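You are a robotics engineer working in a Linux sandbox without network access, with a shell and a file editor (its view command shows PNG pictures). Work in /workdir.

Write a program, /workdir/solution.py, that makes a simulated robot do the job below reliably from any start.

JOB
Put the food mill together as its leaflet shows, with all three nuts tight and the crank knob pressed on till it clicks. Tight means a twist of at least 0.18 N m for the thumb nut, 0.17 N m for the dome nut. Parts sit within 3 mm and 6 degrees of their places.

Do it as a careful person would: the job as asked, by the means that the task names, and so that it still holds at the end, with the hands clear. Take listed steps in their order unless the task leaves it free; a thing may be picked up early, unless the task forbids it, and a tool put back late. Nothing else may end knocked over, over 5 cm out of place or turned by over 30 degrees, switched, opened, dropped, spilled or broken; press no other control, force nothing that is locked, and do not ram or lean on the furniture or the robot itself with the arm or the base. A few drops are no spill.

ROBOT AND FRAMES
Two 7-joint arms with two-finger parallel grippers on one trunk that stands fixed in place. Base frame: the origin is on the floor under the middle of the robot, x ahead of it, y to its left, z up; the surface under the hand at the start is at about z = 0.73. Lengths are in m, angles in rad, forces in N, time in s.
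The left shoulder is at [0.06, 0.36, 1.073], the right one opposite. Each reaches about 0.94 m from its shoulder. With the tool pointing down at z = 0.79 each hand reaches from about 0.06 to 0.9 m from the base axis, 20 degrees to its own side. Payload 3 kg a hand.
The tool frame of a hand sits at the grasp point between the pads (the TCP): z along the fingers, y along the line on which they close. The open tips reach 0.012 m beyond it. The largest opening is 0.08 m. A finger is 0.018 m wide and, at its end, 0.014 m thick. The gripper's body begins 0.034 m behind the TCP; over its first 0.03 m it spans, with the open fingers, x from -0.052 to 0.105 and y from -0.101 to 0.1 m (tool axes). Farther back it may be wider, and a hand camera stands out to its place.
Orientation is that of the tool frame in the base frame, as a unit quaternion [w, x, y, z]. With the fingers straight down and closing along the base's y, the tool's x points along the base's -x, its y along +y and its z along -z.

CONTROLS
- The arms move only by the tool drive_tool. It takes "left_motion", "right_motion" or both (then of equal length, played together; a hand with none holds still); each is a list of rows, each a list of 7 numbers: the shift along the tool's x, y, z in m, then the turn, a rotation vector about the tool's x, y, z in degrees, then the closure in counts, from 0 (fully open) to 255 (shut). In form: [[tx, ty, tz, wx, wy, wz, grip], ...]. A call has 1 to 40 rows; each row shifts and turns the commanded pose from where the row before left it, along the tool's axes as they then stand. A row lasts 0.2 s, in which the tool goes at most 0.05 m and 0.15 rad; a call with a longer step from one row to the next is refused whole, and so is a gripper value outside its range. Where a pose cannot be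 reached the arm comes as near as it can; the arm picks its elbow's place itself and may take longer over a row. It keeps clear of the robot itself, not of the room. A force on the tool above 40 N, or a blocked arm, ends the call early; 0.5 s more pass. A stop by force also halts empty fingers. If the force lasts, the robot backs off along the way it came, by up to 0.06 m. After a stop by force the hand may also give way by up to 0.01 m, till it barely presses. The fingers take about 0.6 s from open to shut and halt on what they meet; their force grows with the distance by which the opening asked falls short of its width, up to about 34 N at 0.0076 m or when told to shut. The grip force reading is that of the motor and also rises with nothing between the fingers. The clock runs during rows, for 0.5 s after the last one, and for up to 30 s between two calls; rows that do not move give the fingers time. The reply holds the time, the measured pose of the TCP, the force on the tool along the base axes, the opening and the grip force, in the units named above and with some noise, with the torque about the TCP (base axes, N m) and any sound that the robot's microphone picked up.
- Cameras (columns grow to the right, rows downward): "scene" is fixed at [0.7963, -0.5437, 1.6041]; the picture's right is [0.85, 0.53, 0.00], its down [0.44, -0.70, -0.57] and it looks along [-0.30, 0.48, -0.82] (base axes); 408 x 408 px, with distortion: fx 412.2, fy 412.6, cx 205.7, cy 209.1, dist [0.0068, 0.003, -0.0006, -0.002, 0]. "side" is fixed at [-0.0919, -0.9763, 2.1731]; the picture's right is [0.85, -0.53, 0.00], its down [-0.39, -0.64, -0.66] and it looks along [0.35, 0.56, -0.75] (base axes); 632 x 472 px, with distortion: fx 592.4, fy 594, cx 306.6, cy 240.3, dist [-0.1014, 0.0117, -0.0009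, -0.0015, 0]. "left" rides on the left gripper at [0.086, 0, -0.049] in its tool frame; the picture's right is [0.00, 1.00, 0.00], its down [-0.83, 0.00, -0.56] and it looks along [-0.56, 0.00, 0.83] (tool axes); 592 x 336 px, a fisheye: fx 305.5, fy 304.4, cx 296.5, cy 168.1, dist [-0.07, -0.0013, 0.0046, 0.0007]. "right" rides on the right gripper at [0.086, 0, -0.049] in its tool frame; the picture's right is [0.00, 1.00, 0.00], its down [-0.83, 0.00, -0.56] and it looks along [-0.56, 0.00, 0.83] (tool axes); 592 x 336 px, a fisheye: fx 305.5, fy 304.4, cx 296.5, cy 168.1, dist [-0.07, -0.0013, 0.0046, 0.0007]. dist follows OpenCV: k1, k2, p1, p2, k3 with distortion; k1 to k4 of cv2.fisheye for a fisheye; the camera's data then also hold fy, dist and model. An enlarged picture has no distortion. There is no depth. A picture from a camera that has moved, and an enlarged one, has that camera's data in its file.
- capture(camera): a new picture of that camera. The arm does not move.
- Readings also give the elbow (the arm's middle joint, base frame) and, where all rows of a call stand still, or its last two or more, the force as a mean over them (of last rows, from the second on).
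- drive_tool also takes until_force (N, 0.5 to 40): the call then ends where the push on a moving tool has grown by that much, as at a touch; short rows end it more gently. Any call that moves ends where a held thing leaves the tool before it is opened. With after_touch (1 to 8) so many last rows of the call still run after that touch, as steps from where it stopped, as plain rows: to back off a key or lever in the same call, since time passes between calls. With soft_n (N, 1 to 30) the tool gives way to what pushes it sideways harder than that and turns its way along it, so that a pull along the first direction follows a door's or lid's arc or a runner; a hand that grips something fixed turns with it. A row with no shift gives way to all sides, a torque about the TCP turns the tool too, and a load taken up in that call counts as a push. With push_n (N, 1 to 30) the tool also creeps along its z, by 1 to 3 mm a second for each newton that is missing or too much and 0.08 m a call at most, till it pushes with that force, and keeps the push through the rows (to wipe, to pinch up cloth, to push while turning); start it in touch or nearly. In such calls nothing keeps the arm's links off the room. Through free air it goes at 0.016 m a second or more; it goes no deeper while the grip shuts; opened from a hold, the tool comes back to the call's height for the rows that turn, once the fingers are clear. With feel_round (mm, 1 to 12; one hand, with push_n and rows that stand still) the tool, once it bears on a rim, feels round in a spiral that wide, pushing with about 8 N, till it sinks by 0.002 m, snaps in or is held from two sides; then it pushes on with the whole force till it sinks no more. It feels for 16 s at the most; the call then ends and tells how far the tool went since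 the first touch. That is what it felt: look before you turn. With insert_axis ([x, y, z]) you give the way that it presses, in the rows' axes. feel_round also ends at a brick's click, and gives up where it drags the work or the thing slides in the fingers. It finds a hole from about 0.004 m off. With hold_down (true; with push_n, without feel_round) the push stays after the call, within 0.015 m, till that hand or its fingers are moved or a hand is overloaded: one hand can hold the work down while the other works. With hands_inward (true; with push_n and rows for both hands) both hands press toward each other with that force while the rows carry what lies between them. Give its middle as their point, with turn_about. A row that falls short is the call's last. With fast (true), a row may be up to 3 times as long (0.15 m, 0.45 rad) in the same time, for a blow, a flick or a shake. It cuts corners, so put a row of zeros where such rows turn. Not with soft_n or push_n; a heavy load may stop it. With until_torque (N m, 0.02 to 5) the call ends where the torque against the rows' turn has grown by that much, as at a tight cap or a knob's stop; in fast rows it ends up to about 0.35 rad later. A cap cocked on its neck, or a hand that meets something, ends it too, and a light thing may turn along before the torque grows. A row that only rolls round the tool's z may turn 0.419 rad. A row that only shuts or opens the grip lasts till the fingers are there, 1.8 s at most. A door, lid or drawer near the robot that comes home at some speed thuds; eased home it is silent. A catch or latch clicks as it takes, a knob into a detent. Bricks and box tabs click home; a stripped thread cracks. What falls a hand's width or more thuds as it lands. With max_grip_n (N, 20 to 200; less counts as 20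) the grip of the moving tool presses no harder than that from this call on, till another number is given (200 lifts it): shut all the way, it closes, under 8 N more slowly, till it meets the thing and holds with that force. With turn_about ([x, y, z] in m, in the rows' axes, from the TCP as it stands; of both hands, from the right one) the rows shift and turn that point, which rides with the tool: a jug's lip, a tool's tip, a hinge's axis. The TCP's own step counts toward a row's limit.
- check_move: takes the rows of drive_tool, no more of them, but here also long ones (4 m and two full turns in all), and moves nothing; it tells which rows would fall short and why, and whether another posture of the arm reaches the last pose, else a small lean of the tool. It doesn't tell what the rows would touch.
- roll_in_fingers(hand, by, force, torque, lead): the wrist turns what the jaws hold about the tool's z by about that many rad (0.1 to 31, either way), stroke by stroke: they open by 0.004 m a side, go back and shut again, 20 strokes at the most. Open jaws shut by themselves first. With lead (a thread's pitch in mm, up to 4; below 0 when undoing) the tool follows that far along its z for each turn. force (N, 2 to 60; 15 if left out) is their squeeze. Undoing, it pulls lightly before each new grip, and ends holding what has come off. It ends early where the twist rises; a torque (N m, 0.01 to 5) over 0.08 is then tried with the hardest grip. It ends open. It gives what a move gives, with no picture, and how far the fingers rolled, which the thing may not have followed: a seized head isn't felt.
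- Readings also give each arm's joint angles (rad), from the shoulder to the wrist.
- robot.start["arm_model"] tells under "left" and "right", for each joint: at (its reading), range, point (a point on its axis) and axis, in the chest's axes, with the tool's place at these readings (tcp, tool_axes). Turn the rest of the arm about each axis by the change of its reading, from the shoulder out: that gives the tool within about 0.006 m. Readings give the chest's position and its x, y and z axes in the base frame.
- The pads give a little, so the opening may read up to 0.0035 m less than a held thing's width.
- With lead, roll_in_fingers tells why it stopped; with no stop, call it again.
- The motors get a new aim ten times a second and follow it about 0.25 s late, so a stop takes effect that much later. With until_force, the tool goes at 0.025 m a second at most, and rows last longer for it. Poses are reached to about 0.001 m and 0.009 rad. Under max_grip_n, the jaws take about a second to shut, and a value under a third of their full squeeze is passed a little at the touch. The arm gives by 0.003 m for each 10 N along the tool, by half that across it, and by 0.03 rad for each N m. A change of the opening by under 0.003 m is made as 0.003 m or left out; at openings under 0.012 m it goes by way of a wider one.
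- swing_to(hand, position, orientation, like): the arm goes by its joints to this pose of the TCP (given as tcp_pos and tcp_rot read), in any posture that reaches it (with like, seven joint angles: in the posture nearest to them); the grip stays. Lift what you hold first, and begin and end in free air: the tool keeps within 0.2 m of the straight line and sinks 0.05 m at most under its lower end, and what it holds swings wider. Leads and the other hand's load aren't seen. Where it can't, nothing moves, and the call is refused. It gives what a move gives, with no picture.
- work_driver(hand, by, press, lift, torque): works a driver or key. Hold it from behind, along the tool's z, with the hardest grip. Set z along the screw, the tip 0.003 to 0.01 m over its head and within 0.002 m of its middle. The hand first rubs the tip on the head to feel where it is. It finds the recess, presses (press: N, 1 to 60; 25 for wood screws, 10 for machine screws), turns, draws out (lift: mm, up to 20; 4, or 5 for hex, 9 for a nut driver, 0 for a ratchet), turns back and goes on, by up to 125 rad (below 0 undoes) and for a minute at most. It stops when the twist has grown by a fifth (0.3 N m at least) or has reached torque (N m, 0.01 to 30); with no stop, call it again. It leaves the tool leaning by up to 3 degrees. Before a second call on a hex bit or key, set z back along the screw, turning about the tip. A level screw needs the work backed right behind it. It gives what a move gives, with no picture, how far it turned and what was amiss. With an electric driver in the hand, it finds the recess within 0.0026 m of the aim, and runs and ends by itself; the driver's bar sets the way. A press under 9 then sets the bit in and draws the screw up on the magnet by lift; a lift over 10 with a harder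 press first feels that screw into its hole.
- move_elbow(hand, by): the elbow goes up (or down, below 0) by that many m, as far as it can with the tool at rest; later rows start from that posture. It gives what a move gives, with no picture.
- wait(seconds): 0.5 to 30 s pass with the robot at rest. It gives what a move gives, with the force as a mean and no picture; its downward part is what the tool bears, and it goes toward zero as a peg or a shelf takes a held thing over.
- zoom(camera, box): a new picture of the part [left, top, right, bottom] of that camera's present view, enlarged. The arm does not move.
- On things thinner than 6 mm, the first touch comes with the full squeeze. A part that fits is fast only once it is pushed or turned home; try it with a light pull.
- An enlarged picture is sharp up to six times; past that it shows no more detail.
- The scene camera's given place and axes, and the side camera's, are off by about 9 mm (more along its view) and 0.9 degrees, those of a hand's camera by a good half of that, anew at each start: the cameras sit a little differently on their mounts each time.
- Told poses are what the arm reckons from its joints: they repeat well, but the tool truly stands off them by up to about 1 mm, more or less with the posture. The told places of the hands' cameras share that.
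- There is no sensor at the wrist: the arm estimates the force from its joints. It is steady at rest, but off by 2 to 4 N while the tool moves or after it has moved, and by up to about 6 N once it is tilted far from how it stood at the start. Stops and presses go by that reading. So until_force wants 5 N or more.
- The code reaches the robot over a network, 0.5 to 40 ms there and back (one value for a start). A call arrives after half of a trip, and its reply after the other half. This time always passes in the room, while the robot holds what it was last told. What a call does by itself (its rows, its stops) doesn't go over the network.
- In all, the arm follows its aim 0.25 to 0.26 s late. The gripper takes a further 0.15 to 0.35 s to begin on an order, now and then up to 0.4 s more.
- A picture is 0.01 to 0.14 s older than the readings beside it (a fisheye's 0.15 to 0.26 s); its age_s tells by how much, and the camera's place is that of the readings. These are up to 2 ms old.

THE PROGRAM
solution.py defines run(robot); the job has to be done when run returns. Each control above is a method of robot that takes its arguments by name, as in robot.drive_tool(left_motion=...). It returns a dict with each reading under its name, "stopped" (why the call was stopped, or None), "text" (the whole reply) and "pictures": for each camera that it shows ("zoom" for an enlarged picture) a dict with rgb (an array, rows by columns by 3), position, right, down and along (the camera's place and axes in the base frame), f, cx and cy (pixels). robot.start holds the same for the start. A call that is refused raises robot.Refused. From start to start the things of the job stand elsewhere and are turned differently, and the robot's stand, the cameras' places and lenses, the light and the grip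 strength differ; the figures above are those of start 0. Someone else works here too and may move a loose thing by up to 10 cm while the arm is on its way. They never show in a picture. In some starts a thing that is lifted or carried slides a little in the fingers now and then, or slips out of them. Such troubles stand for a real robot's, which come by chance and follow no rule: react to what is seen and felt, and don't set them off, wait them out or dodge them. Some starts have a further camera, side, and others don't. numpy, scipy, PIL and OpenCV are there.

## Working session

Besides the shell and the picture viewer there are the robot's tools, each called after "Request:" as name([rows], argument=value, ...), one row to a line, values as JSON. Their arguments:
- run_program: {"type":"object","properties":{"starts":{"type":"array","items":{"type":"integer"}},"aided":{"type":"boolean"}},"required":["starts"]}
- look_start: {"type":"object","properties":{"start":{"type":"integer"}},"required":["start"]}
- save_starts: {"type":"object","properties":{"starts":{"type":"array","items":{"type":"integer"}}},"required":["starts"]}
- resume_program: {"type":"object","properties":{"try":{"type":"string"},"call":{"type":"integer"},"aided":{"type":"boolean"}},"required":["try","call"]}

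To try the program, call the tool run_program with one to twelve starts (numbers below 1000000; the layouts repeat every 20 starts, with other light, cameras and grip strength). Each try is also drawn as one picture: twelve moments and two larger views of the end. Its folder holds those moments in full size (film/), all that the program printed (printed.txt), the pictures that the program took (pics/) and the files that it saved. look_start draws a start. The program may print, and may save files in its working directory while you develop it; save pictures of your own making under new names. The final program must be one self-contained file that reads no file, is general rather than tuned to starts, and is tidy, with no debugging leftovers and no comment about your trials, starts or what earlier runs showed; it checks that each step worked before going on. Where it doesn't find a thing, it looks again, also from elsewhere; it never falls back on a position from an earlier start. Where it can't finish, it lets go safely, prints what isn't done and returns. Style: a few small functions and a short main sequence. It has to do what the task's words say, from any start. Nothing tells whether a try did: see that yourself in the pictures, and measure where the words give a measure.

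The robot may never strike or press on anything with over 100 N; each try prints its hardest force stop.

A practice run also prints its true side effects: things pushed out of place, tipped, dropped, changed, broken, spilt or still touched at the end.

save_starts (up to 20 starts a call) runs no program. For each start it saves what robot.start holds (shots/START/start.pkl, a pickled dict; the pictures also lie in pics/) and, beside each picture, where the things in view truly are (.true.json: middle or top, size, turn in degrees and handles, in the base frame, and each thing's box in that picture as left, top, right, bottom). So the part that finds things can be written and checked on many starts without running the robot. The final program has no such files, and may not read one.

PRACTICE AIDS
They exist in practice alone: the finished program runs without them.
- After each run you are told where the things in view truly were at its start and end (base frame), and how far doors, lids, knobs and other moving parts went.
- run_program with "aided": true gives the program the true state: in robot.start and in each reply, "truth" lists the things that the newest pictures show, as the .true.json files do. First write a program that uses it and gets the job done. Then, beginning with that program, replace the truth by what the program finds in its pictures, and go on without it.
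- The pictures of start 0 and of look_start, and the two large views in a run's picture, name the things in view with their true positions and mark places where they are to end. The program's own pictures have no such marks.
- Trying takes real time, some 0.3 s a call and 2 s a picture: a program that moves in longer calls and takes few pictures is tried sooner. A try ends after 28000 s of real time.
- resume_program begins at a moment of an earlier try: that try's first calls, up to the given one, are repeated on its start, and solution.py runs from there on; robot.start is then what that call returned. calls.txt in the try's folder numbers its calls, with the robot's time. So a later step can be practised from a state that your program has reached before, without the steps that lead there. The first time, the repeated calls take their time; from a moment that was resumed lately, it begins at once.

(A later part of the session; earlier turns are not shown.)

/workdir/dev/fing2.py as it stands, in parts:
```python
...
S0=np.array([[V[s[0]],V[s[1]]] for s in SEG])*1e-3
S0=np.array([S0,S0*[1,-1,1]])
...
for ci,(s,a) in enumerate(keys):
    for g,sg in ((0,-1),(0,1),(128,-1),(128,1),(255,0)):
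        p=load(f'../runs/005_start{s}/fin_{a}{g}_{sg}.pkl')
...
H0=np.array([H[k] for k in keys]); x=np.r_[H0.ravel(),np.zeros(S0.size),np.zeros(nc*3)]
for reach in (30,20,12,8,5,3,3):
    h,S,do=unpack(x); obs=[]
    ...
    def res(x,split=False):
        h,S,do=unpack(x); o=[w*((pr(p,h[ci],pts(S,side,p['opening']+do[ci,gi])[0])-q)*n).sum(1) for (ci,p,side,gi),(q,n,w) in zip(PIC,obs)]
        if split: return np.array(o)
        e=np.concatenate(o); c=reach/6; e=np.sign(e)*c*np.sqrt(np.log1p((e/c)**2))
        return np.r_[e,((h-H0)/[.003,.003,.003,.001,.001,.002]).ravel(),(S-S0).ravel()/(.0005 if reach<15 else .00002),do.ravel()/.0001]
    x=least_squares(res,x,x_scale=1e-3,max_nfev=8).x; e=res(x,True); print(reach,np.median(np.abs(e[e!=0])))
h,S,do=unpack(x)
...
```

```bash
cd /workdir/dev; python3 - <<'EOF'
s=open('fing2.py').read()
s=s.replace("((0,-1),(0,1),(128,-1),(128,1),(255,0))","((0,-1),(0,1),(128,-1),(128,1))")
s=s.replace("return np.r_[e,((h-H0)/[.003,.003,.003,.001,.001,.002]).ravel(),(S-S0).ravel()/(.0005 if reach<15 else .00002),do.ravel()/.0001]",
"""dS=S-S0; dS=dS-dS.mean((0,1,2))*[1,0,1]
        return np.r_[e,((h-H0)/[.003,.003,.005,.001,.001,.002]).ravel(),dS.ravel()/(.002 if reach<15 else .00002),do.ravel()/.00005,(S[0]-S[1]*[1,-1,1]).ravel()/.0003,(S[0,:,:,1]+S[1,:,:,1]).mean()/1e-6]""")
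s=s.replace("(30,20,12,8,5,3,3)","(30,20,12,8,5,3,3,3)").replace("max_nfev=8","max_nfev=15")
open('fing2.py','w').write(s)
EOF
time python3 fing2.py
```

```text
30 0.5378294313819947
20 0.4509924941044722
12 0.301285147030619
8 0.2712259928482784
5 0.2379476178096644
3 0.1997415168783254
3 0.19501738891981835
3 0.19628200979973917
(3, 'r') rot [-0.683 -0.04  -0.052] d [-0.127 -0.048 -0.379] t [3.255 2.569 3.494] d [ 0.212 -0.747  0.335] [ 0.005  0.    -0.   ]
(3, 'l') rot [-0.757  0.158 -0.291] d [-0.058 -0.169 -0.145] t [3.034 1.991 6.354] d [ 1.196  0.096 -0.454] [-0.009 -0.004 -0.   ]
(7, 'r') rot [-0.602 -0.048  0.339] d [-0.1   -0.046 -0.139] t [-0.124  1.306 -7.067] d [ 0.272 -0.511  0.358] [ 0.012 -0.012  0.   ]
(7, 'l') rot [-0.659 -0.087  0.325] d [-0.088 -0.092 -0.027] t [-3.616 -2.798 -7.075] d [ 0.625 -0.397 -0.547] [-0.003 -0.015  0.   ]
(14, 'r') rot [-1.011  0.475  0.044] d [ 0.199 -0.044  0.002] t [ 3.709 -1.805 -0.63 ] d [0.15  0.375 0.562] [-0.076  0.097  0.   ]
(14, 'l') rot [-0.376  0.176  0.497] d [ 0.081 -0.072 -0.228] t [-0.49  -5.162  0.672] d [ 0.461  0.632 -0.729] [-0.058  0.089 -0.   ]
(17, 'r') rot [-0.264 -0.657 -0.159] d [ 0.01  -0.225  0.543] t [ 3.653  0.506 -6.621] d [ 1.08  -0.352  0.152] [ 0.081 -0.089 -0.   ]
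(17, 'l') rot [-0.953  0.616 -0.107] d [ 0.074 -0.159 -0.001] t [ 1.726 -5.615 10.894] d [ 0.68   0.945 -0.507] [ 0.052 -0.075  0.   ]
ab [ 8.863 -9.422 -4.46   8.702 -9.441  9.232] [ 8.861  9.432 -4.461  8.725  9.491  9.232] 0.3
cd [ 8.746 -8.074 -4.643 -8.405 -8.005 -4.828] [ 8.747  8.031 -4.759 -8.403  7.979 -4.935] 0.16
de [-8.877 -8.702 -4.458 -8.478 -0.588 -4.457] [-8.911  8.712 -4.447 -8.451  0.601 -4.429] 0.22
gf [ 7.454 -9.671 12.006  6.392 -0.676 12.625] [ 7.704  9.639 11.805  6.641  0.644 12.411] 0.22
ci [  9.245  -8.058  -5.207  10.46  -17.712 -21.595] [  9.089   8.181  -5.151  10.417  17.763 -21.574] 0.22
dr [ -9.03   -8.164  -5.178  -9.872 -15.003 -17.111] [ -9.048   8.241  -5.139  -9.853  15.039 -17.098] 0.16
ho [  8.881 -15.95   -5.182  10.266 -23.894 -19.073] [  8.922  15.963  -5.177  10.272  23.906 -19.072] 0.15
kj [  8.67  -14.424  -4.607   8.907 -14.055   9.119] [ 8.925 14.165 -4.616  9.205 13.947  9.113] 0.25
en [-8.616  0.035 -4.778 -8.71   0.088  1.641] [-8.619  0.011 -4.778 -8.696 -0.027  1.641] 0.12
real	0m30.197s
user	0m45.222s
sys	0m0.689s
```

```bash
cd /workdir; ls; ls dev runs; cat dev/base.py; cat dev/fing.py; cat dev/fing2.py
```

```text
dev
pics
runs
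shots
solution.py
start0
v
dev:
D.pkl
P0.npy
ba.pkl
ba.py
ba2.py
ba3.py
ba4.py
ba5.py
ba_tcp.pkl
base.py
dots.py
e1.py
e2.py
e3.py
e4.py
fing.pkl
fing.py
fing2.py
grid.py
mont.py
t1.py

runs:
002_start0
003_start0
004_start0
005_start14
005_start17
005_start3
005_start7
import numpy as np, cv2, pickle, time
from scipy.spatial.transform import Rotation as Rot

DOWN = np.array([[-1., 0, 0], [0, 1, 0], [0, 0, -1]])
def Rz(a): return Rot.from_euler('z', a, degrees=True).as_matrix()
def Ry(a): return Rot.from_euler('y', a, degrees=True).as_matrix()
def Rx(a): return Rot.from_euler('x', a, degrees=True).as_matrix()
def q2R(q): return Rot.from_quat([q[1], q[2], q[3], q[0]]).as_matrix()
def R2q(R):
    q = Rot.from_matrix(R).as_quat(); return [float(q[3]), float(q[0]), float(q[1]), float(q[2])]

class Arm:
    def __init__(s, robot, side):
        s.r, s.side = robot, side
        s.last = robot.start
        s.p = np.array(s.last[side + '_tcp_pos'], float); s.R = q2R(s.last[side + '_tcp_rot']); s.g = 0
    def rows(s, p, R, g, v=0.045, w=0.14):
        d = p - s.p; rv = Rot.from_matrix(s.R.T @ R).as_rotvec()
        n = max(1, int(np.ceil(max(np.linalg.norm(d) / v, np.linalg.norm(rv) / w))))
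        out = []; Rc = s.R
        for i in range(n):
            out.append([*map(float, Rc.T @ d / n), *map(float, np.degrees(rv / n)), g])
            Rc = Rc @ Rot.from_rotvec(rv / n).as_matrix()
        return out
    def move(s, p=None, R=None, g=None, v=0.045, w=0.14, still=0, **kw):
        p = s.p if p is None else np.array(p, float); R = s.R if R is None else R
        g = s.g if g is None else g
        rows = s.rows(p, R, g, v, w) + [[0, 0, 0, 0, 0, 0, g]] * still
        for i in range(0, len(rows), 40):
            r = s.r.drive_tool(**{s.side + '_motion': rows[i:i + 40]}, **kw)
            if r['stopped']: break
        s.last = r; s.g = g
        s.p = np.array(r[s.side + '_tcp_pos'], float); s.R = q2R(r[s.side + '_tcp_rot'])
        print('move', s.side, np.round(p, 4), '->', np.round(s.p, 4), 'ang', round(np.degrees(Rot.from_matrix(R.T @ s.R).magnitude()), 2), 'F', r[s.side + '_force'], 'op', r[s.side + '_opening'], r['stopped'], list(r.get('pictures', {})))
        return r

CAM_T = np.array([0.086, 0, -0.049])
_a = np.array([-0.5628, 0, 0.8266]); _a /= np.linalg.norm(_a)
CAM_R = np.array([[0, 1., 0], np.cross(_a, [0, 1., 0]), _a]).T

def cam_axes(pic): return np.array([pic['right'], pic['down'], pic['along']], float).T
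def project(pic, X):
    X = np.atleast_2d(X); c = (X - pic['position']) @ cam_axes(pic)
    if pic.get('model') == 'fisheye':
        r = np.hypot(c[:, 0], c[:, 1]) + 1e-12; th = np.arctan2(r, c[:, 2]); k = pic['dist']
        d = th * (1 + k[0] * th**2 + k[1] * th**4 + k[2] * th**6 + k[3] * th**8) / r
        return np.c_[pic['cx'] + pic['f'] * d * c[:, 0], pic['cy'] + pic['fy'] * d * c[:, 1]]
    return np.c_[pic['cx'] + pic['f'] * c[:, 0] / c[:, 2], pic['cy'] + pic.get('fy', pic['f']) * c[:, 1] / c[:, 2]]
def save(name, pic, arm=None):
    pic = dict(pic)
    if arm is not None: pic['tcp'] = (arm.p.copy(), arm.R.copy())
    pickle.dump(pic, open(name + '.pkl', 'wb'))
    cv2.imwrite(name + '.png', pic['rgb'][..., ::-1])
def fake(arm):
    pic = dict(arm.r.start['pictures'][arm.side]); A = arm.R @ CAM_R
    pic.update(position=arm.p + arm.R @ CAM_T, right=A[:, 0], down=A[:, 1], along=A[:, 2]); return pic
def zoom_at(arm, X, rad, name):
    pic = fake(arm); u, v = project(pic, X)[0]
    h = max(40, rad / np.linalg.norm(np.array(X) - pic['position']) * pic['f'])
    box = [max(0, u - h), max(0, v - h), min(592, u + h), min(336, v + h)]
    z = arm.r.zoom(camera=arm.side, box=[int(b) for b in box]); print(name, box, z['text'])
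    save(name, z['pictures']['zoom'], arm); return z
def aim(arm, X, dist, yaw=0, pitch=0):
    R = Rz(yaw) @ Ry(-pitch) @ DOWN
    c = np.array(X) - dist * (R @ CAM_R)[:, 2]
    return c - R @ CAM_T, R
from dots import *
from scipy.ndimage import map_coordinates
H=load('ba.pkl')
def tcam(h):  # camera in tool frame
    return CAM_T+CAM_R@h[3:6], CAM_R@Rot.from_rotvec(h[:3]).as_matrix()
def ray(pic,uv,h):
    C,A=tcam(h); d=A@np.r_[(np.array(uv)-[pic['cx'],pic['cy']])/pic['f'],1]; return C,d/np.linalg.norm(d)
def tri(rays):
    M=sum(np.eye(3)-np.outer(d,d) for C,d in rays); b=sum((np.eye(3)-np.outer(d,d))@C for C,d in rays); return np.linalg.solve(M,b)
if __name__=='__main__':
    p1=load('../runs/005_start14/fin_l0_-1.pkl'); p3=load('../runs/005_start14/fin_l128_-1.pkl'); h=H[14,'l']
    A=ortho(cam_axes(p1)); print('told cam in tool',p1['tcp'][1].T@(p1['position']-p1['tcp'][0]), p1['tcp'][1].T@A)
    for n,u,v in [('a',(475,539),(449,1593)),('b',(587,310),(530,1305)),('c',(497,542),(479,1595)),('d',(594,688),(550,1777)),('e',(728,682),(716,1771)),('f',(760,290),(733,1282)),('g',(615,289),(555,1281)),('h',(360,545),(302,1600)),('k',(385,543),(338,1598)),('j',(505,313),(434,1315)),('m',(650,534),(667,1587)),('n',(766,574),(740,1637))]:
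        rs=[]
        for p,uv in ((p1,np.array(u)),(p3,np.array(v)-[0,947])):
            C,d=ray(p,(uv+.5)/1.6-.5,h); rs.append((C+[0,p['opening']/2,0],d))
        print(n,tri(rs)*1e3)
    C,d=ray(p1,np.array([92,905])/1.6,h); print('i',(C+d*(0.0103-C[0])/d[0]+[0,.04,0])*1e3)
    C,d=ray(p1,np.array([0,843])/1.6,h); print('o',(C+d*(0.0103-C[0])/d[0]+[0,.04,0])*1e3)
    C,d=ray(p1,np.array([388,945])/1.6,h); print('far',(C+d*(-0.0103-C[0])/d[0]+[0,.04,0])*1e3)
    for k,hh in H.items(): print(k,tcam(hh)[0]*1e3)
from fing import *
H=load('ba_tcp.pkl')
V=dict(a=(7.86,-10.22,-3.41),b=(7.67,-10.28,10.3),c=(8.16,-8.77,-3.7),d=(-9.0,-8.74,-3.8),e=(-8.88,-0.6,-3.68),f=(6.13,-0.6,13.16),g=(6.72,-9.68,12.97),h=(7.7,-16.9,-3.6),k=(7.88,-15.03,-3.57),j=(7.9,-14.7,10.2),n=(-9.06,-.45,2.74),i=(10.3,-17.94,-20.34),o=(10.3,-23.8,-17.96),r=(-10.3,-15.24,-15.9))
SEG=['ab','cd','de','gf','ci','dr','ho','kj','en']
S0=np.array([[V[s[0]],V[s[1]]] for s in SEG])*1e-3
S0=np.array([S0,S0*[1,-1,1]])
TT=np.linspace(.12,.88,20)
def pts(S,side,o):
    X=S[side][:,:1]+(S[side][:,1:]-S[side][:,:1])*TT[None,:,None]; T=np.repeat((S[side][:,1]-S[side][:,0])[:,None],len(TT),1)
    return X.reshape(-1,3)+[0,(2*side-1)*o/2,0],T.reshape(-1,3)
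def pr(p,h,X):
    C,A=tcam(h); c=(X-C)@A; return c[:,:2]/c[:,2:]*p['f']+[p['cx'],p['cy']]
def measure(p,uv,n,reach):
    sg=max(1,reach/5); key='b%.1f'%sg
    if key not in p: p[key]=cv2.GaussianBlur(p['rgb'].astype('f4'),(0,0),sg)
    st=np.linspace(-reach,reach,41); q=(uv[:,None]+st[None,:,None]*n[:,None]).astype('f4'); t=n[:,::-1]*[1,-1]
    prof=sum(cv2.remap(p[key],(q+k*t[:,None]).astype('f4'),None,cv2.INTER_CUBIC,borderMode=cv2.BORDER_REPLICATE) for k in (-2,0,2))/3
    g=np.linalg.norm(np.gradient(prof,st,axis=1),axis=2)*sg
    pk=(g[:,1:-1]>=g[:,:-2])&(g[:,1:-1]>=g[:,2:]); sc=pk*g[:,1:-1]/(g[:,1:-1]+4)*np.exp(-.5*(st[1:-1]/reach*1.3)**2)
    k=sc.argmax(1)+1; r=np.arange(len(k)); a,b,c=g[r,k-1],g[r,k],g[r,k+1]
    off=st[k]+np.clip(.5*(a-c)/(a-2*b+c-1e-9),-.5,.5)*(st[1]-st[0])
    ok=(uv>5).all(1)&(uv<586).all(1)&(b>1.5)&(sc.max(1)>0)
    return off,ok*np.minimum(b/5,1)
keys=list(H); PIC=[]
for ci,(s,a) in enumerate(keys):
    for g,sg in ((0,-1),(0,1),(128,-1),(128,1)):
        p=load(f'../runs/005_start{s}/fin_{a}{g}_{sg}.pkl')
        for side in ((0,1) if sg==0 else ((sg+1)//2,)): PIC.append((ci,p,side,{0:0,128:1,255:2}[g]))
nc=len(keys)
def unpack(x): return x[:6*nc].reshape(nc,6),S0+x[6*nc:6*nc+S0.size].reshape(S0.shape),x[6*nc+S0.size:].reshape(nc,3)
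H0=np.array([H[k] for k in keys]); x=np.r_[H0.ravel(),np.zeros(S0.size),np.zeros(nc*3)]
for reach in (30,20,12,8,5,3,3,3):
    h,S,do=unpack(x); obs=[]
    for ci,p,side,gi in PIC:
        X,T=pts(S,side,p['opening']+do[ci,gi]); uv=pr(p,h[ci],X); t=pr(p,h[ci],X+T*1e-3)-uv; n=t[:,::-1]*[1,-1]/np.linalg.norm(t,axis=1)[:,None]
        off,w=measure(p,uv,n,reach)
        if gi>0: w[-len(TT):]=0
        if gi==2: w[:]=w*(np.abs(X[:,1])>0.002)
        obs.append((uv+off[:,None]*n,n,w))
    def res(x,split=False):
        h,S,do=unpack(x); o=[w*((pr(p,h[ci],pts(S,side,p['opening']+do[ci,gi])[0])-q)*n).sum(1) for (ci,p,side,gi),(q,n,w) in zip(PIC,obs)]
        if split: return np.array(o)
        e=np.concatenate(o); c=reach/6; e=np.sign(e)*c*np.sqrt(np.log1p((e/c)**2))
        dS=S-S0; dS=dS-dS.mean((0,1,2))*[1,0,1]
        return np.r_[e,((h-H0)/[.003,.003,.005,.001,.001,.002]).ravel(),dS.ravel()/(.002 if reach<15 else .00002),do.ravel()/.00005,(S[0]-S[1]*[1,-1,1]).ravel()/.0003,(S[0,:,:,1]+S[1,:,:,1]).mean()/1e-6]
    x=least_squares(res,x,x_scale=1e-3,max_nfev=15).x; e=res(x,True); print(reach,np.median(np.abs(e[e!=0])))
h,S,do=unpack(x)
for k,hh,h0,d in zip(keys,h,H0,do): print(k,'rot',np.degrees(hh[:3]),'d',np.degrees(hh[:3]-h0[:3]),'t',hh[3:]*1e3,'d',(hh[3:]-h0[3:])*1e3,d*1e3)
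for j,s in enumerate(SEG): print(s,S[0,j].ravel()*1e3,S[1,j].ravel()*1e3,np.median(np.abs(e.reshape(len(e),-1,len(TT))[:,j][e.reshape(len(e),-1,len(TT))[:,j]!=0])).round(2))
pickle.dump((keys,h,S,do),open('fing.pkl','wb'))
```

View /workdir/start0/pics/000_scene.png

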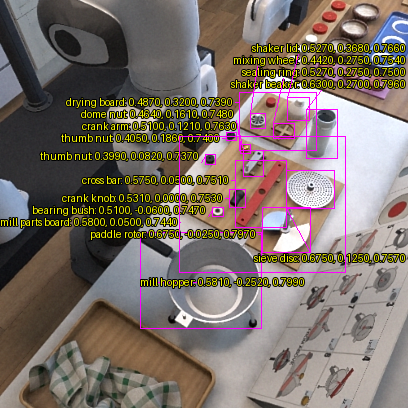

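```bash
cd /workdir; ls runs/003_start0/*.png | tr '\n' ' '; cat dev/mont.py; cd runs/003_start0; python3 ../../dev/mont.py /workdir/v/a.png 4 400 hop0.png hop1.png hop2.png hop3.png hop4.png studL0.png studR1.png studL3.png sieve_disc0.png hub1.png paddle_rotor0.png paddle_rotor1.png;  python3 ../../dev/mont.py /workdir/v/b.png 4 400 rtop.png rbot.png cross_bar.png bearing_bush.png crank_knob.png crank_arm.png dome_nut.png thumb_nut.png thumb_nut2.png hub0.png sieve_disc1.png; cat /workdir/dev/e2.py
```

```text
runs/003_start0/bearing_bush0.png runs/003_start0/bearing_bush1.png runs/003_start0/crank_arm0.png runs/003_start0/crank_arm1.png runs/003_start0/crank_knob0.png runs/003_start0/crank_knob1.png runs/003_start0/cross_bar0.png runs/003_start0/cross_bar1.png runs/003_start0/dome_nut0.png runs/003_start0/dome_nut1.png runs/003_start0/film.png runs/003_start0/hop0.png runs/003_start0/hop1.png runs/003_start0/hop2.png runs/003_start0/hop3.png runs/003_start0/hop4.png runs/003_start0/hub0.png runs/003_start0/hub1.png runs/003_start0/paddle_rotor0.png runs/003_start0/paddle_rotor1.png runs/003_start0/rbot0.png runs/003_start0/rbot1.png runs/003_start0/rtop0.png runs/003_start0/rtop1.png runs/003_start0/sieve_disc0.png runs/003_start0/sieve_disc1.png runs/003_start0/studL0.png runs/003_start0/studL1.png runs/003_start0/studL2.png runs/003_start0/studL3.png runs/003_start0/studL4.png runs/003_start0/studR0.png runs/003_start0/studR1.png runs/003_start0/studR2.png runs/003_start0/studR3.png runs/003_start0/studR4.png runs/003_start0/thumb_nut0.png runs/003_start0/thumb_nut1.png runs/003_start0/thumb_nut20.png runs/003_start0/thumb_nut21.png import sys,cv2,numpy as np,os
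def mont(files,out,cols=3,size=592):
    ims=[]
    for f in files:
        im=cv2.imread(f); s=size/max(im.shape[:2]); im=cv2.resize(im,None,fx=s,fy=s,interpolation=cv2.INTER_AREA if s<1 else cv2.INTER_CUBIC)
        cv2.putText(im,'/'.join(f.split('/')[-2:]),(4,14),0,.5,(0,255,255),1); ims.append(im)
    h=max(i.shape[0] for i in ims); w=max(i.shape[1] for i in ims)
    rows=(len(ims)+cols-1)//cols; M=np.zeros((rows*h,cols*w,3),np.uint8)
    for k,i in enumerate(ims): M[k//cols*h:k//cols*h+i.shape[0],k%cols*w:k%cols*w+i.shape[1]]=i
    cv2.imwrite(out,M)
if __name__=='__main__': mont(sys.argv[4:],sys.argv[1],int(sys.argv[2]),int(sys.argv[3]))
def run(robot):
    R = Arm(robot, 'right'); L = Arm(robot, 'left')
    for t in robot.start['truth']: print(t)
    T = {}
    for t in robot.start['truth']:
        n = t['name']
        if n in T: n += '2'
        T[n] = t
    L.move([0.45, 0.35, 1.12])
    H = np.array([0.581, -0.252, 0.85])
    for k, (yaw, pitch, d) in enumerate([(0, -34, 0.25), (0, 0, 0.25), (0, 30, 0.27), (70, 0, .25), (-70, 0, .25)]):
        R.move(*aim(R, H, d, yaw, pitch), still=2)
        zoom_at(R, H - [0, 0, .02], 0.13, f'hop{k}')
        zoom_at(R, H + [0, 0.1, 0.005], 0.02, f'studL{k}')
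        zoom_at(R, H + [0, -0.1, 0.005], 0.02, f'studR{k}')
    R.move([0.45, -0.35, 1.12], DOWN)
    for n, rad, d in [('sieve disc', .07, .2), ('paddle rotor', .07, .22), ('cross bar', .12, .22), ('bearing bush', .02, .17), ('crank knob', .03, .17), ('crank arm', .05, .17), ('dome nut', .02, .17), ('thumb nut', .02, .17), ('thumb nut2', .02, .17)]:
        X = np.array(T[n]['centre'])
        for k, (yaw, pitch) in enumerate([(0, -30), (0, 12)]):
            p, Rm = aim(L, X, d + (0.02 if pitch > 0 else 0), yaw, pitch)
            L.move([L.p[0], L.p[1], max(L.p[2], 0.92)]); L.move([p[0], p[1], max(p[2], 0.92)], Rm); L.move(p, Rm, still=2)
            zoom_at(L, X, rad, n.replace(' ', '_') + str(k))
            if n == 'paddle rotor':
                zoom_at(L, X + [0, 0, .04], .015, f'rtop{k}'); zoom_at(L, X - [0, 0, .035], .015, f'rbot{k}')
            if n == 'sieve disc': zoom_at(L, X, .015, f'hub{k}')[ WARN:0@0.006] global loadsave.cpp:275 findDecoder imread_('rtop.png'): can't open/read file: check file path/integrity
Traceback (most recent call last):
  File "/workdir/runs/003_start0/../../dev/mont.py", line 11, in <module>
    if __name__=='__main__': mont(sys.argv[4:],sys.argv[1],int(sys.argv[2]),int(sys.argv[3]))
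                             ~~~~^^^^^^^^^^^^^^^^^^^^^^^^^^^^^^^^^^^^^^^^^^^^^^^^^^^^^^^^^^^^
  File "/workdir/runs/003_start0/../../dev/mont.py", line 5, in mont
    im=cv2.imread(f); s=size/max(im.shape[:2]); im=cv2.resize(im,None,fx=s,fy=s,interpolation=cv2.INTER_AREA if s<1 else cv2.INTER_CUBIC)
                                 ^^^^^^^^
AttributeError: 'NoneType' object has no attribute 'shape'
```

View /workdir/v/a.png

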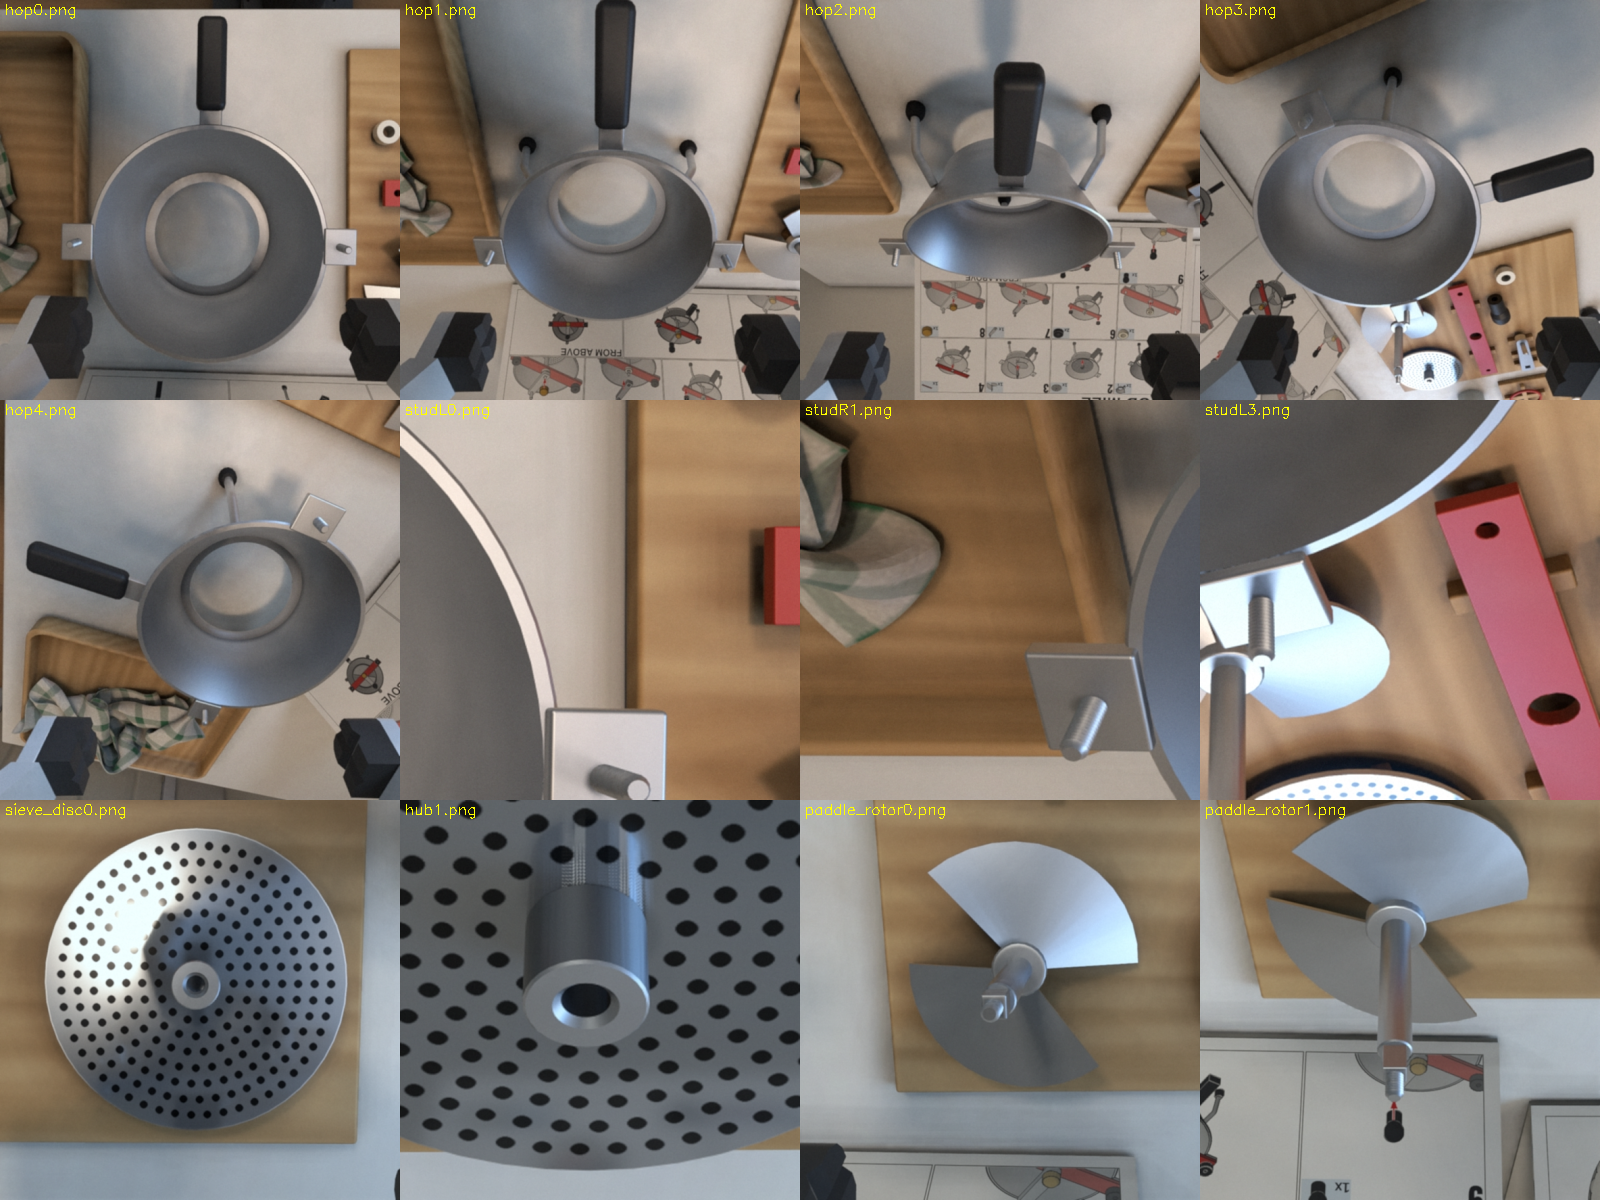

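View /workdir/v/b.png

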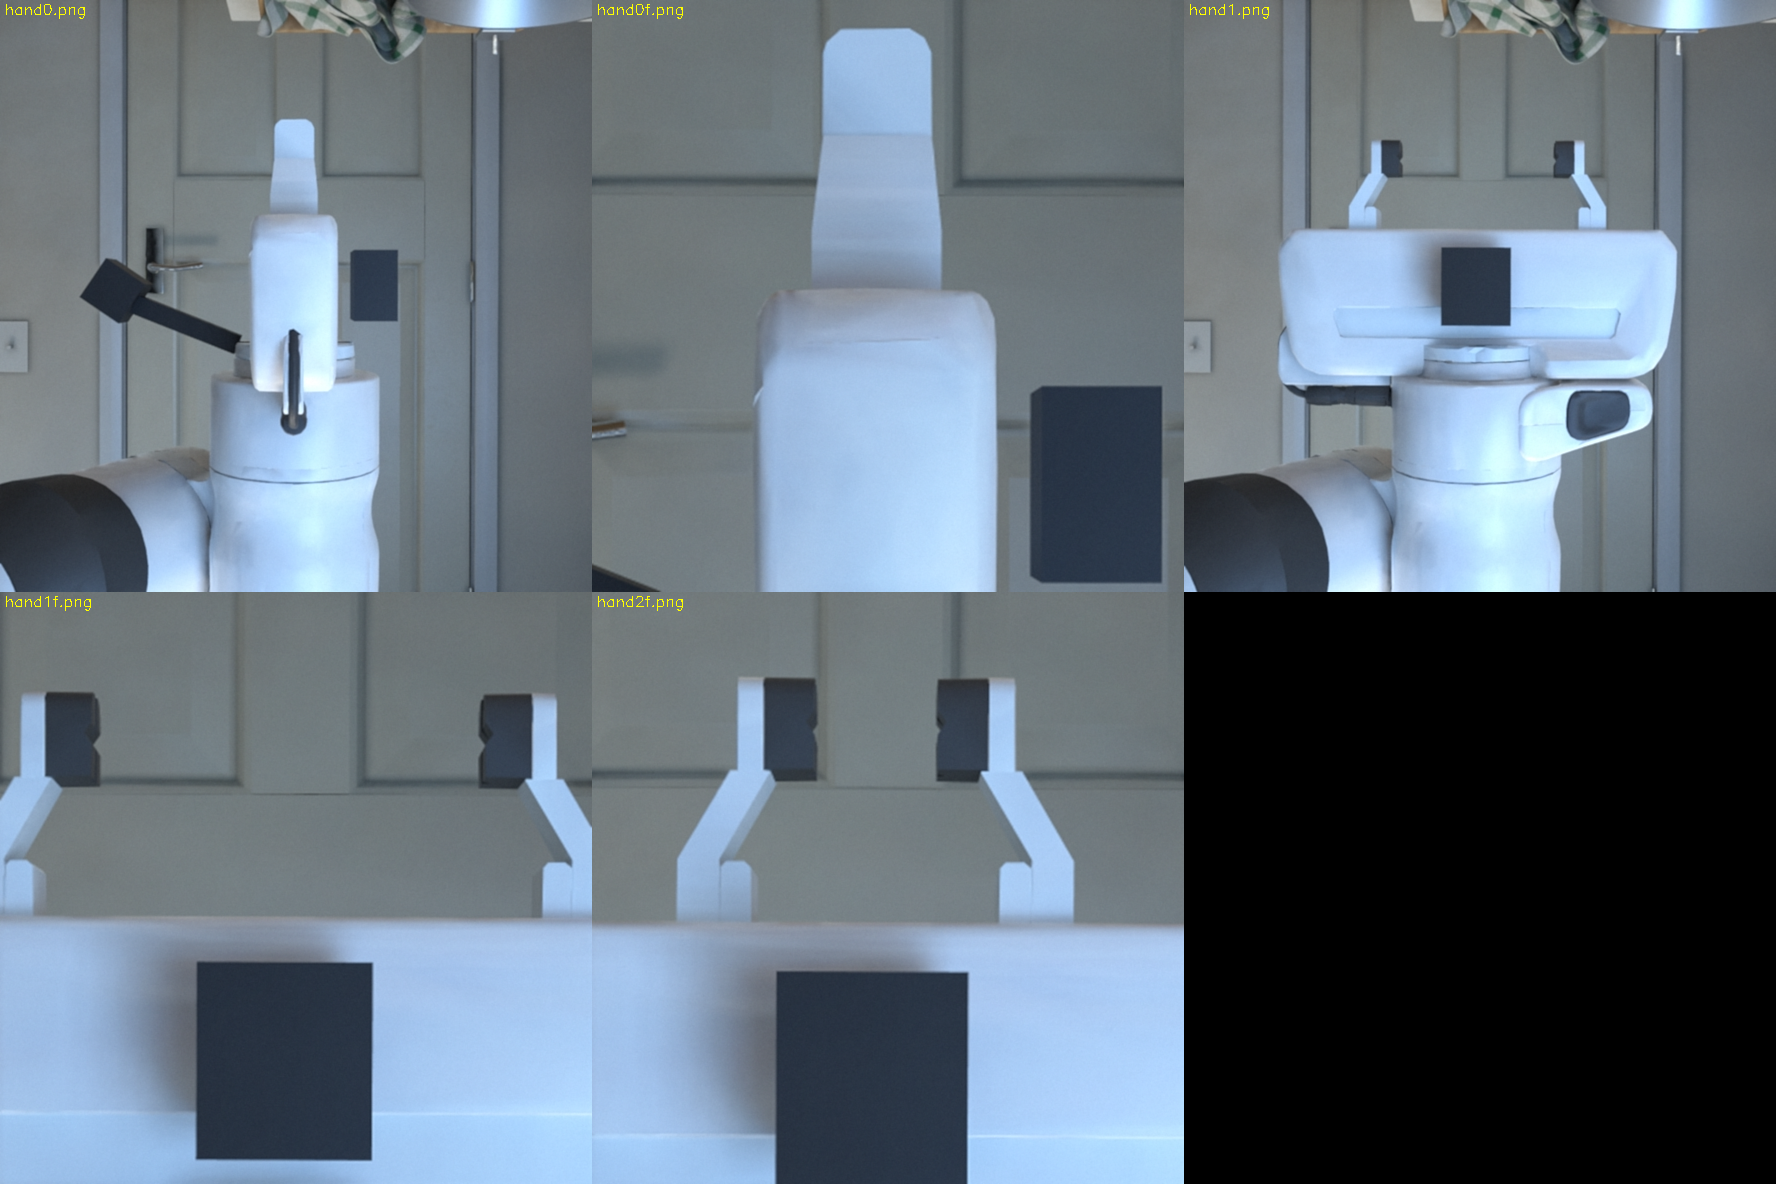

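```bash
cd /workdir/runs/003_start0; python3 ../../dev/mont.py /workdir/v/b.png 5 360 rtop0.png rtop1.png rbot1.png cross_bar0.png cross_bar1.png bearing_bush0.png bearing_bush1.png crank_knob0.png crank_knob1.png crank_arm0.png crank_arm1.png dome_nut0.png dome_nut1.png thumb_nut0.png thumb_nut1.png thumb_nut20.png thumb_nut21.png hub0.png sieve_disc1.png; head -c 3000 printed.txt; cat /workdir/dev/e4.py
```

```text
{'name': 'mill hopper', 'centre': [0.581, -0.252, 0.799], 'size': [0.226, 0.289, 0.139], 'yaw': -91.0, 'tilt': 0, 'foot_top_z': [0.73, 0.869]}
{'name': 'sieve disc', 'centre': [0.675, 0.125, 0.757], 'size': [0.12, 0.12, 0.019], 'yaw': 90.0, 'tilt': 0, 'foot_top_z': [0.748, 0.767]}
{'name': 'paddle rotor', 'centre': [0.675, -0.025, 0.797], 'size': [0.112, 0.112, 0.105], 'yaw': -90.0, 'tilt': 0, 'foot_top_z': [0.744, 0.849]}
{'name': 'cross bar', 'centre': [0.575, 0.05, 0.751], 'size': [0.226, 0.028, 0.006], 'yaw': -90.0, 'tilt': 0, 'foot_top_z': [0.748, 0.754]}
{'name': 'bearing bush', 'centre': [0.51, -0.06, 0.747], 'size': [0.025, 0.024, 0.015], 'yaw': 90.0, 'tilt': 0, 'foot_top_z': [0.74, 0.755]}
{'name': 'crank arm', 'centre': [0.51, 0.121, 0.763], 'size': [0.088, 0.021, 0.03], 'yaw': -90.0, 'tilt': 0, 'foot_top_z': [0.748, 0.778]}
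{'name': 'thumb nut', 'centre': [0.405, 0.186, 0.74], 'size': [0.026, 0.025, 0.015], 'yaw': 80.0, 'tilt': 24, 'foot_top_z': [0.727, 0.752]}
{'name': 'thumb nut', 'centre': [0.399, 0.082, 0.737], 'size': [0.026, 0.025, 0.015], 'yaw': -122.0, 'tilt': 0, 'foot_top_z': [0.73, 0.745]}
{'name': 'dome nut', 'centre': [0.464, 0.161, 0.748], 'size': [0.025, 0.024, 0.017], 'yaw': -122.0, 'tilt': 0, 'foot_top_z': [0.74, 0.757]}
{'name': 'crank knob', 'centre': [0.531, 0.0, 0.753], 'size': [0.028, 0.028, 0.042], 'yaw': -87.0, 'tilt': 84, 'foot_top_z': [0.737, 0.769]}
{'name': 'shaker beaker', 'centre': [0.63, 0.27, 0.796], 'size': [0.06, 0.06, 0.132], 'yaw': -90.0, 'tilt': 0, 'foot_top_z': [0.73, 0.862]}
{'name': 'sealing ring', 'centre': [0.527, 0.275, 0.75], 'size': [0.06, 0.06, 0.004], 'yaw': 90.0, 'tilt': 0, 'foot_top_z': [0.748, 0.752]}
{'name': 'mill parts board', 'centre': [0.58, 0.05, 0.744], 'size': [0.29, 0.33, 0.029], 'yaw': -90.0, 'tilt': 0, 'foot_top_z': [0.73, 0.759]}
{'name': 'mixing wheel', 'centre': [0.442, 0.275, 0.754], 'size': [0.046, 0.044, 0.028], 'yaw': 90.0, 'tilt': 0, 'foot_top_z': [0.74, 0.768]}
{'name': 'shaker lid', 'centre': [0.527, 0.368, 0.766], 'size': [0.06, 0.06, 0.053], 'yaw': 90.0, 'tilt': 0, 'foot_top_z': [0.74, 0.793]}
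{'name': 'drying board', 'centre': [0.487, 0.32, 0.739], 'size': [0.175, 0.165, 0.018], 'yaw': -90.0, 'tilt': 0, 'foot_top_z': [0.73, 0.748]}
move left [0.45 0.35 1.12] -> [0.4507 0.3492 1.12  ] ang 0.0 F [1.1, -2.8, 0.3] op 0.08 None []
move right [ 0.6238 -0.252   1.0113] -> [ 0.6237 -0.2524  1.0113] ang 0.16 F [-1.9, -2.0, -0.8] op 0.08 None []
hop0 [np.float64(149.462962364691), np.float64(20.918229978390485), np.float64(443.65556420505783), np.float64(315.11083181875733)] 1.60 times; it has an f, cx and cy of its own
studL0 [np.float64(373.6776675065139), np.float64(127.861862517725), np.float64(453.6776675065139), np.float64(207.861862517725)] 5.99 times; it has an f, cx and cy of its own
studR0 [np.float64(139.38830731465617), np.float64(128.4465823355944), np.float64(219.38830731465617), np.float64(208.4465823355944)] 5.96 times; it has an f, cx and cy of its own
movedef run(robot):
    R = Arm(robot, 'right'); L = Arm(robot, 'left')
    T = {t['name']: t for t in robot.start['truth']}
    X = np.array(T['sieve disc']['centre']); X[2] = 0.751
    for A, B, park in ((R, L, [0.4, 0.45, 1.15]), (L, R, [0.4, -0.45, 1.15])):
        B.move(park, DOWN)
        s = A.side[0]; y0 = 35 if s == 'r' else -20
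        for k, (yaw, pitch, roll, d) in enumerate([(0, -30, 0, .25), (0, 0, 0, .26), (0, 20, 0, .33), (-55, 0, 0, .26), (-55, -20, 0, .25), (55, 0, 0, .26), (55, -20, 0, .25), (0, -15, 25, .27), (0, -15, -25, .27), (0, 0, 0, .36)]):
            Rm = Rz(yaw + y0) @ Rx(roll) @ Ry(-pitch) @ DOWN
            p = X - d * (Rm @ CAM_R)[:, 2] - Rm @ CAM_T
            r = A.move(p, Rm, still=2)
            zoom_at(A, X, 0.075, f'cal_{s}{k}')
            pickle.dump(r[A.side + '_joint angles'], open(f'q_{s}{k}.pkl', 'wb'))
        A.move([0.42, -0.1 if s == 'r' else 0.1, 1.05], DOWN)
        for g in (0, 128, 255):
            r = A.move(g=g, still=4); o = r[A.side + '_opening']
            for sg in ((-1, 1) if g < 255 else (0,)):
                u, v = project(fake(A), A.p + A.R @ [0, sg * (o / 2 + 0.008), 0])[0]
                z = robot.zoom(camera=A.side, box=[int(u - 55), 226, int(u + 55), 336]); z['pictures']['zoom']['opening'] = o
                save(f'fin_{s}{g}_{sg}', z['pictures']['zoom'], A)
        A.move(g=0, still=3)
```

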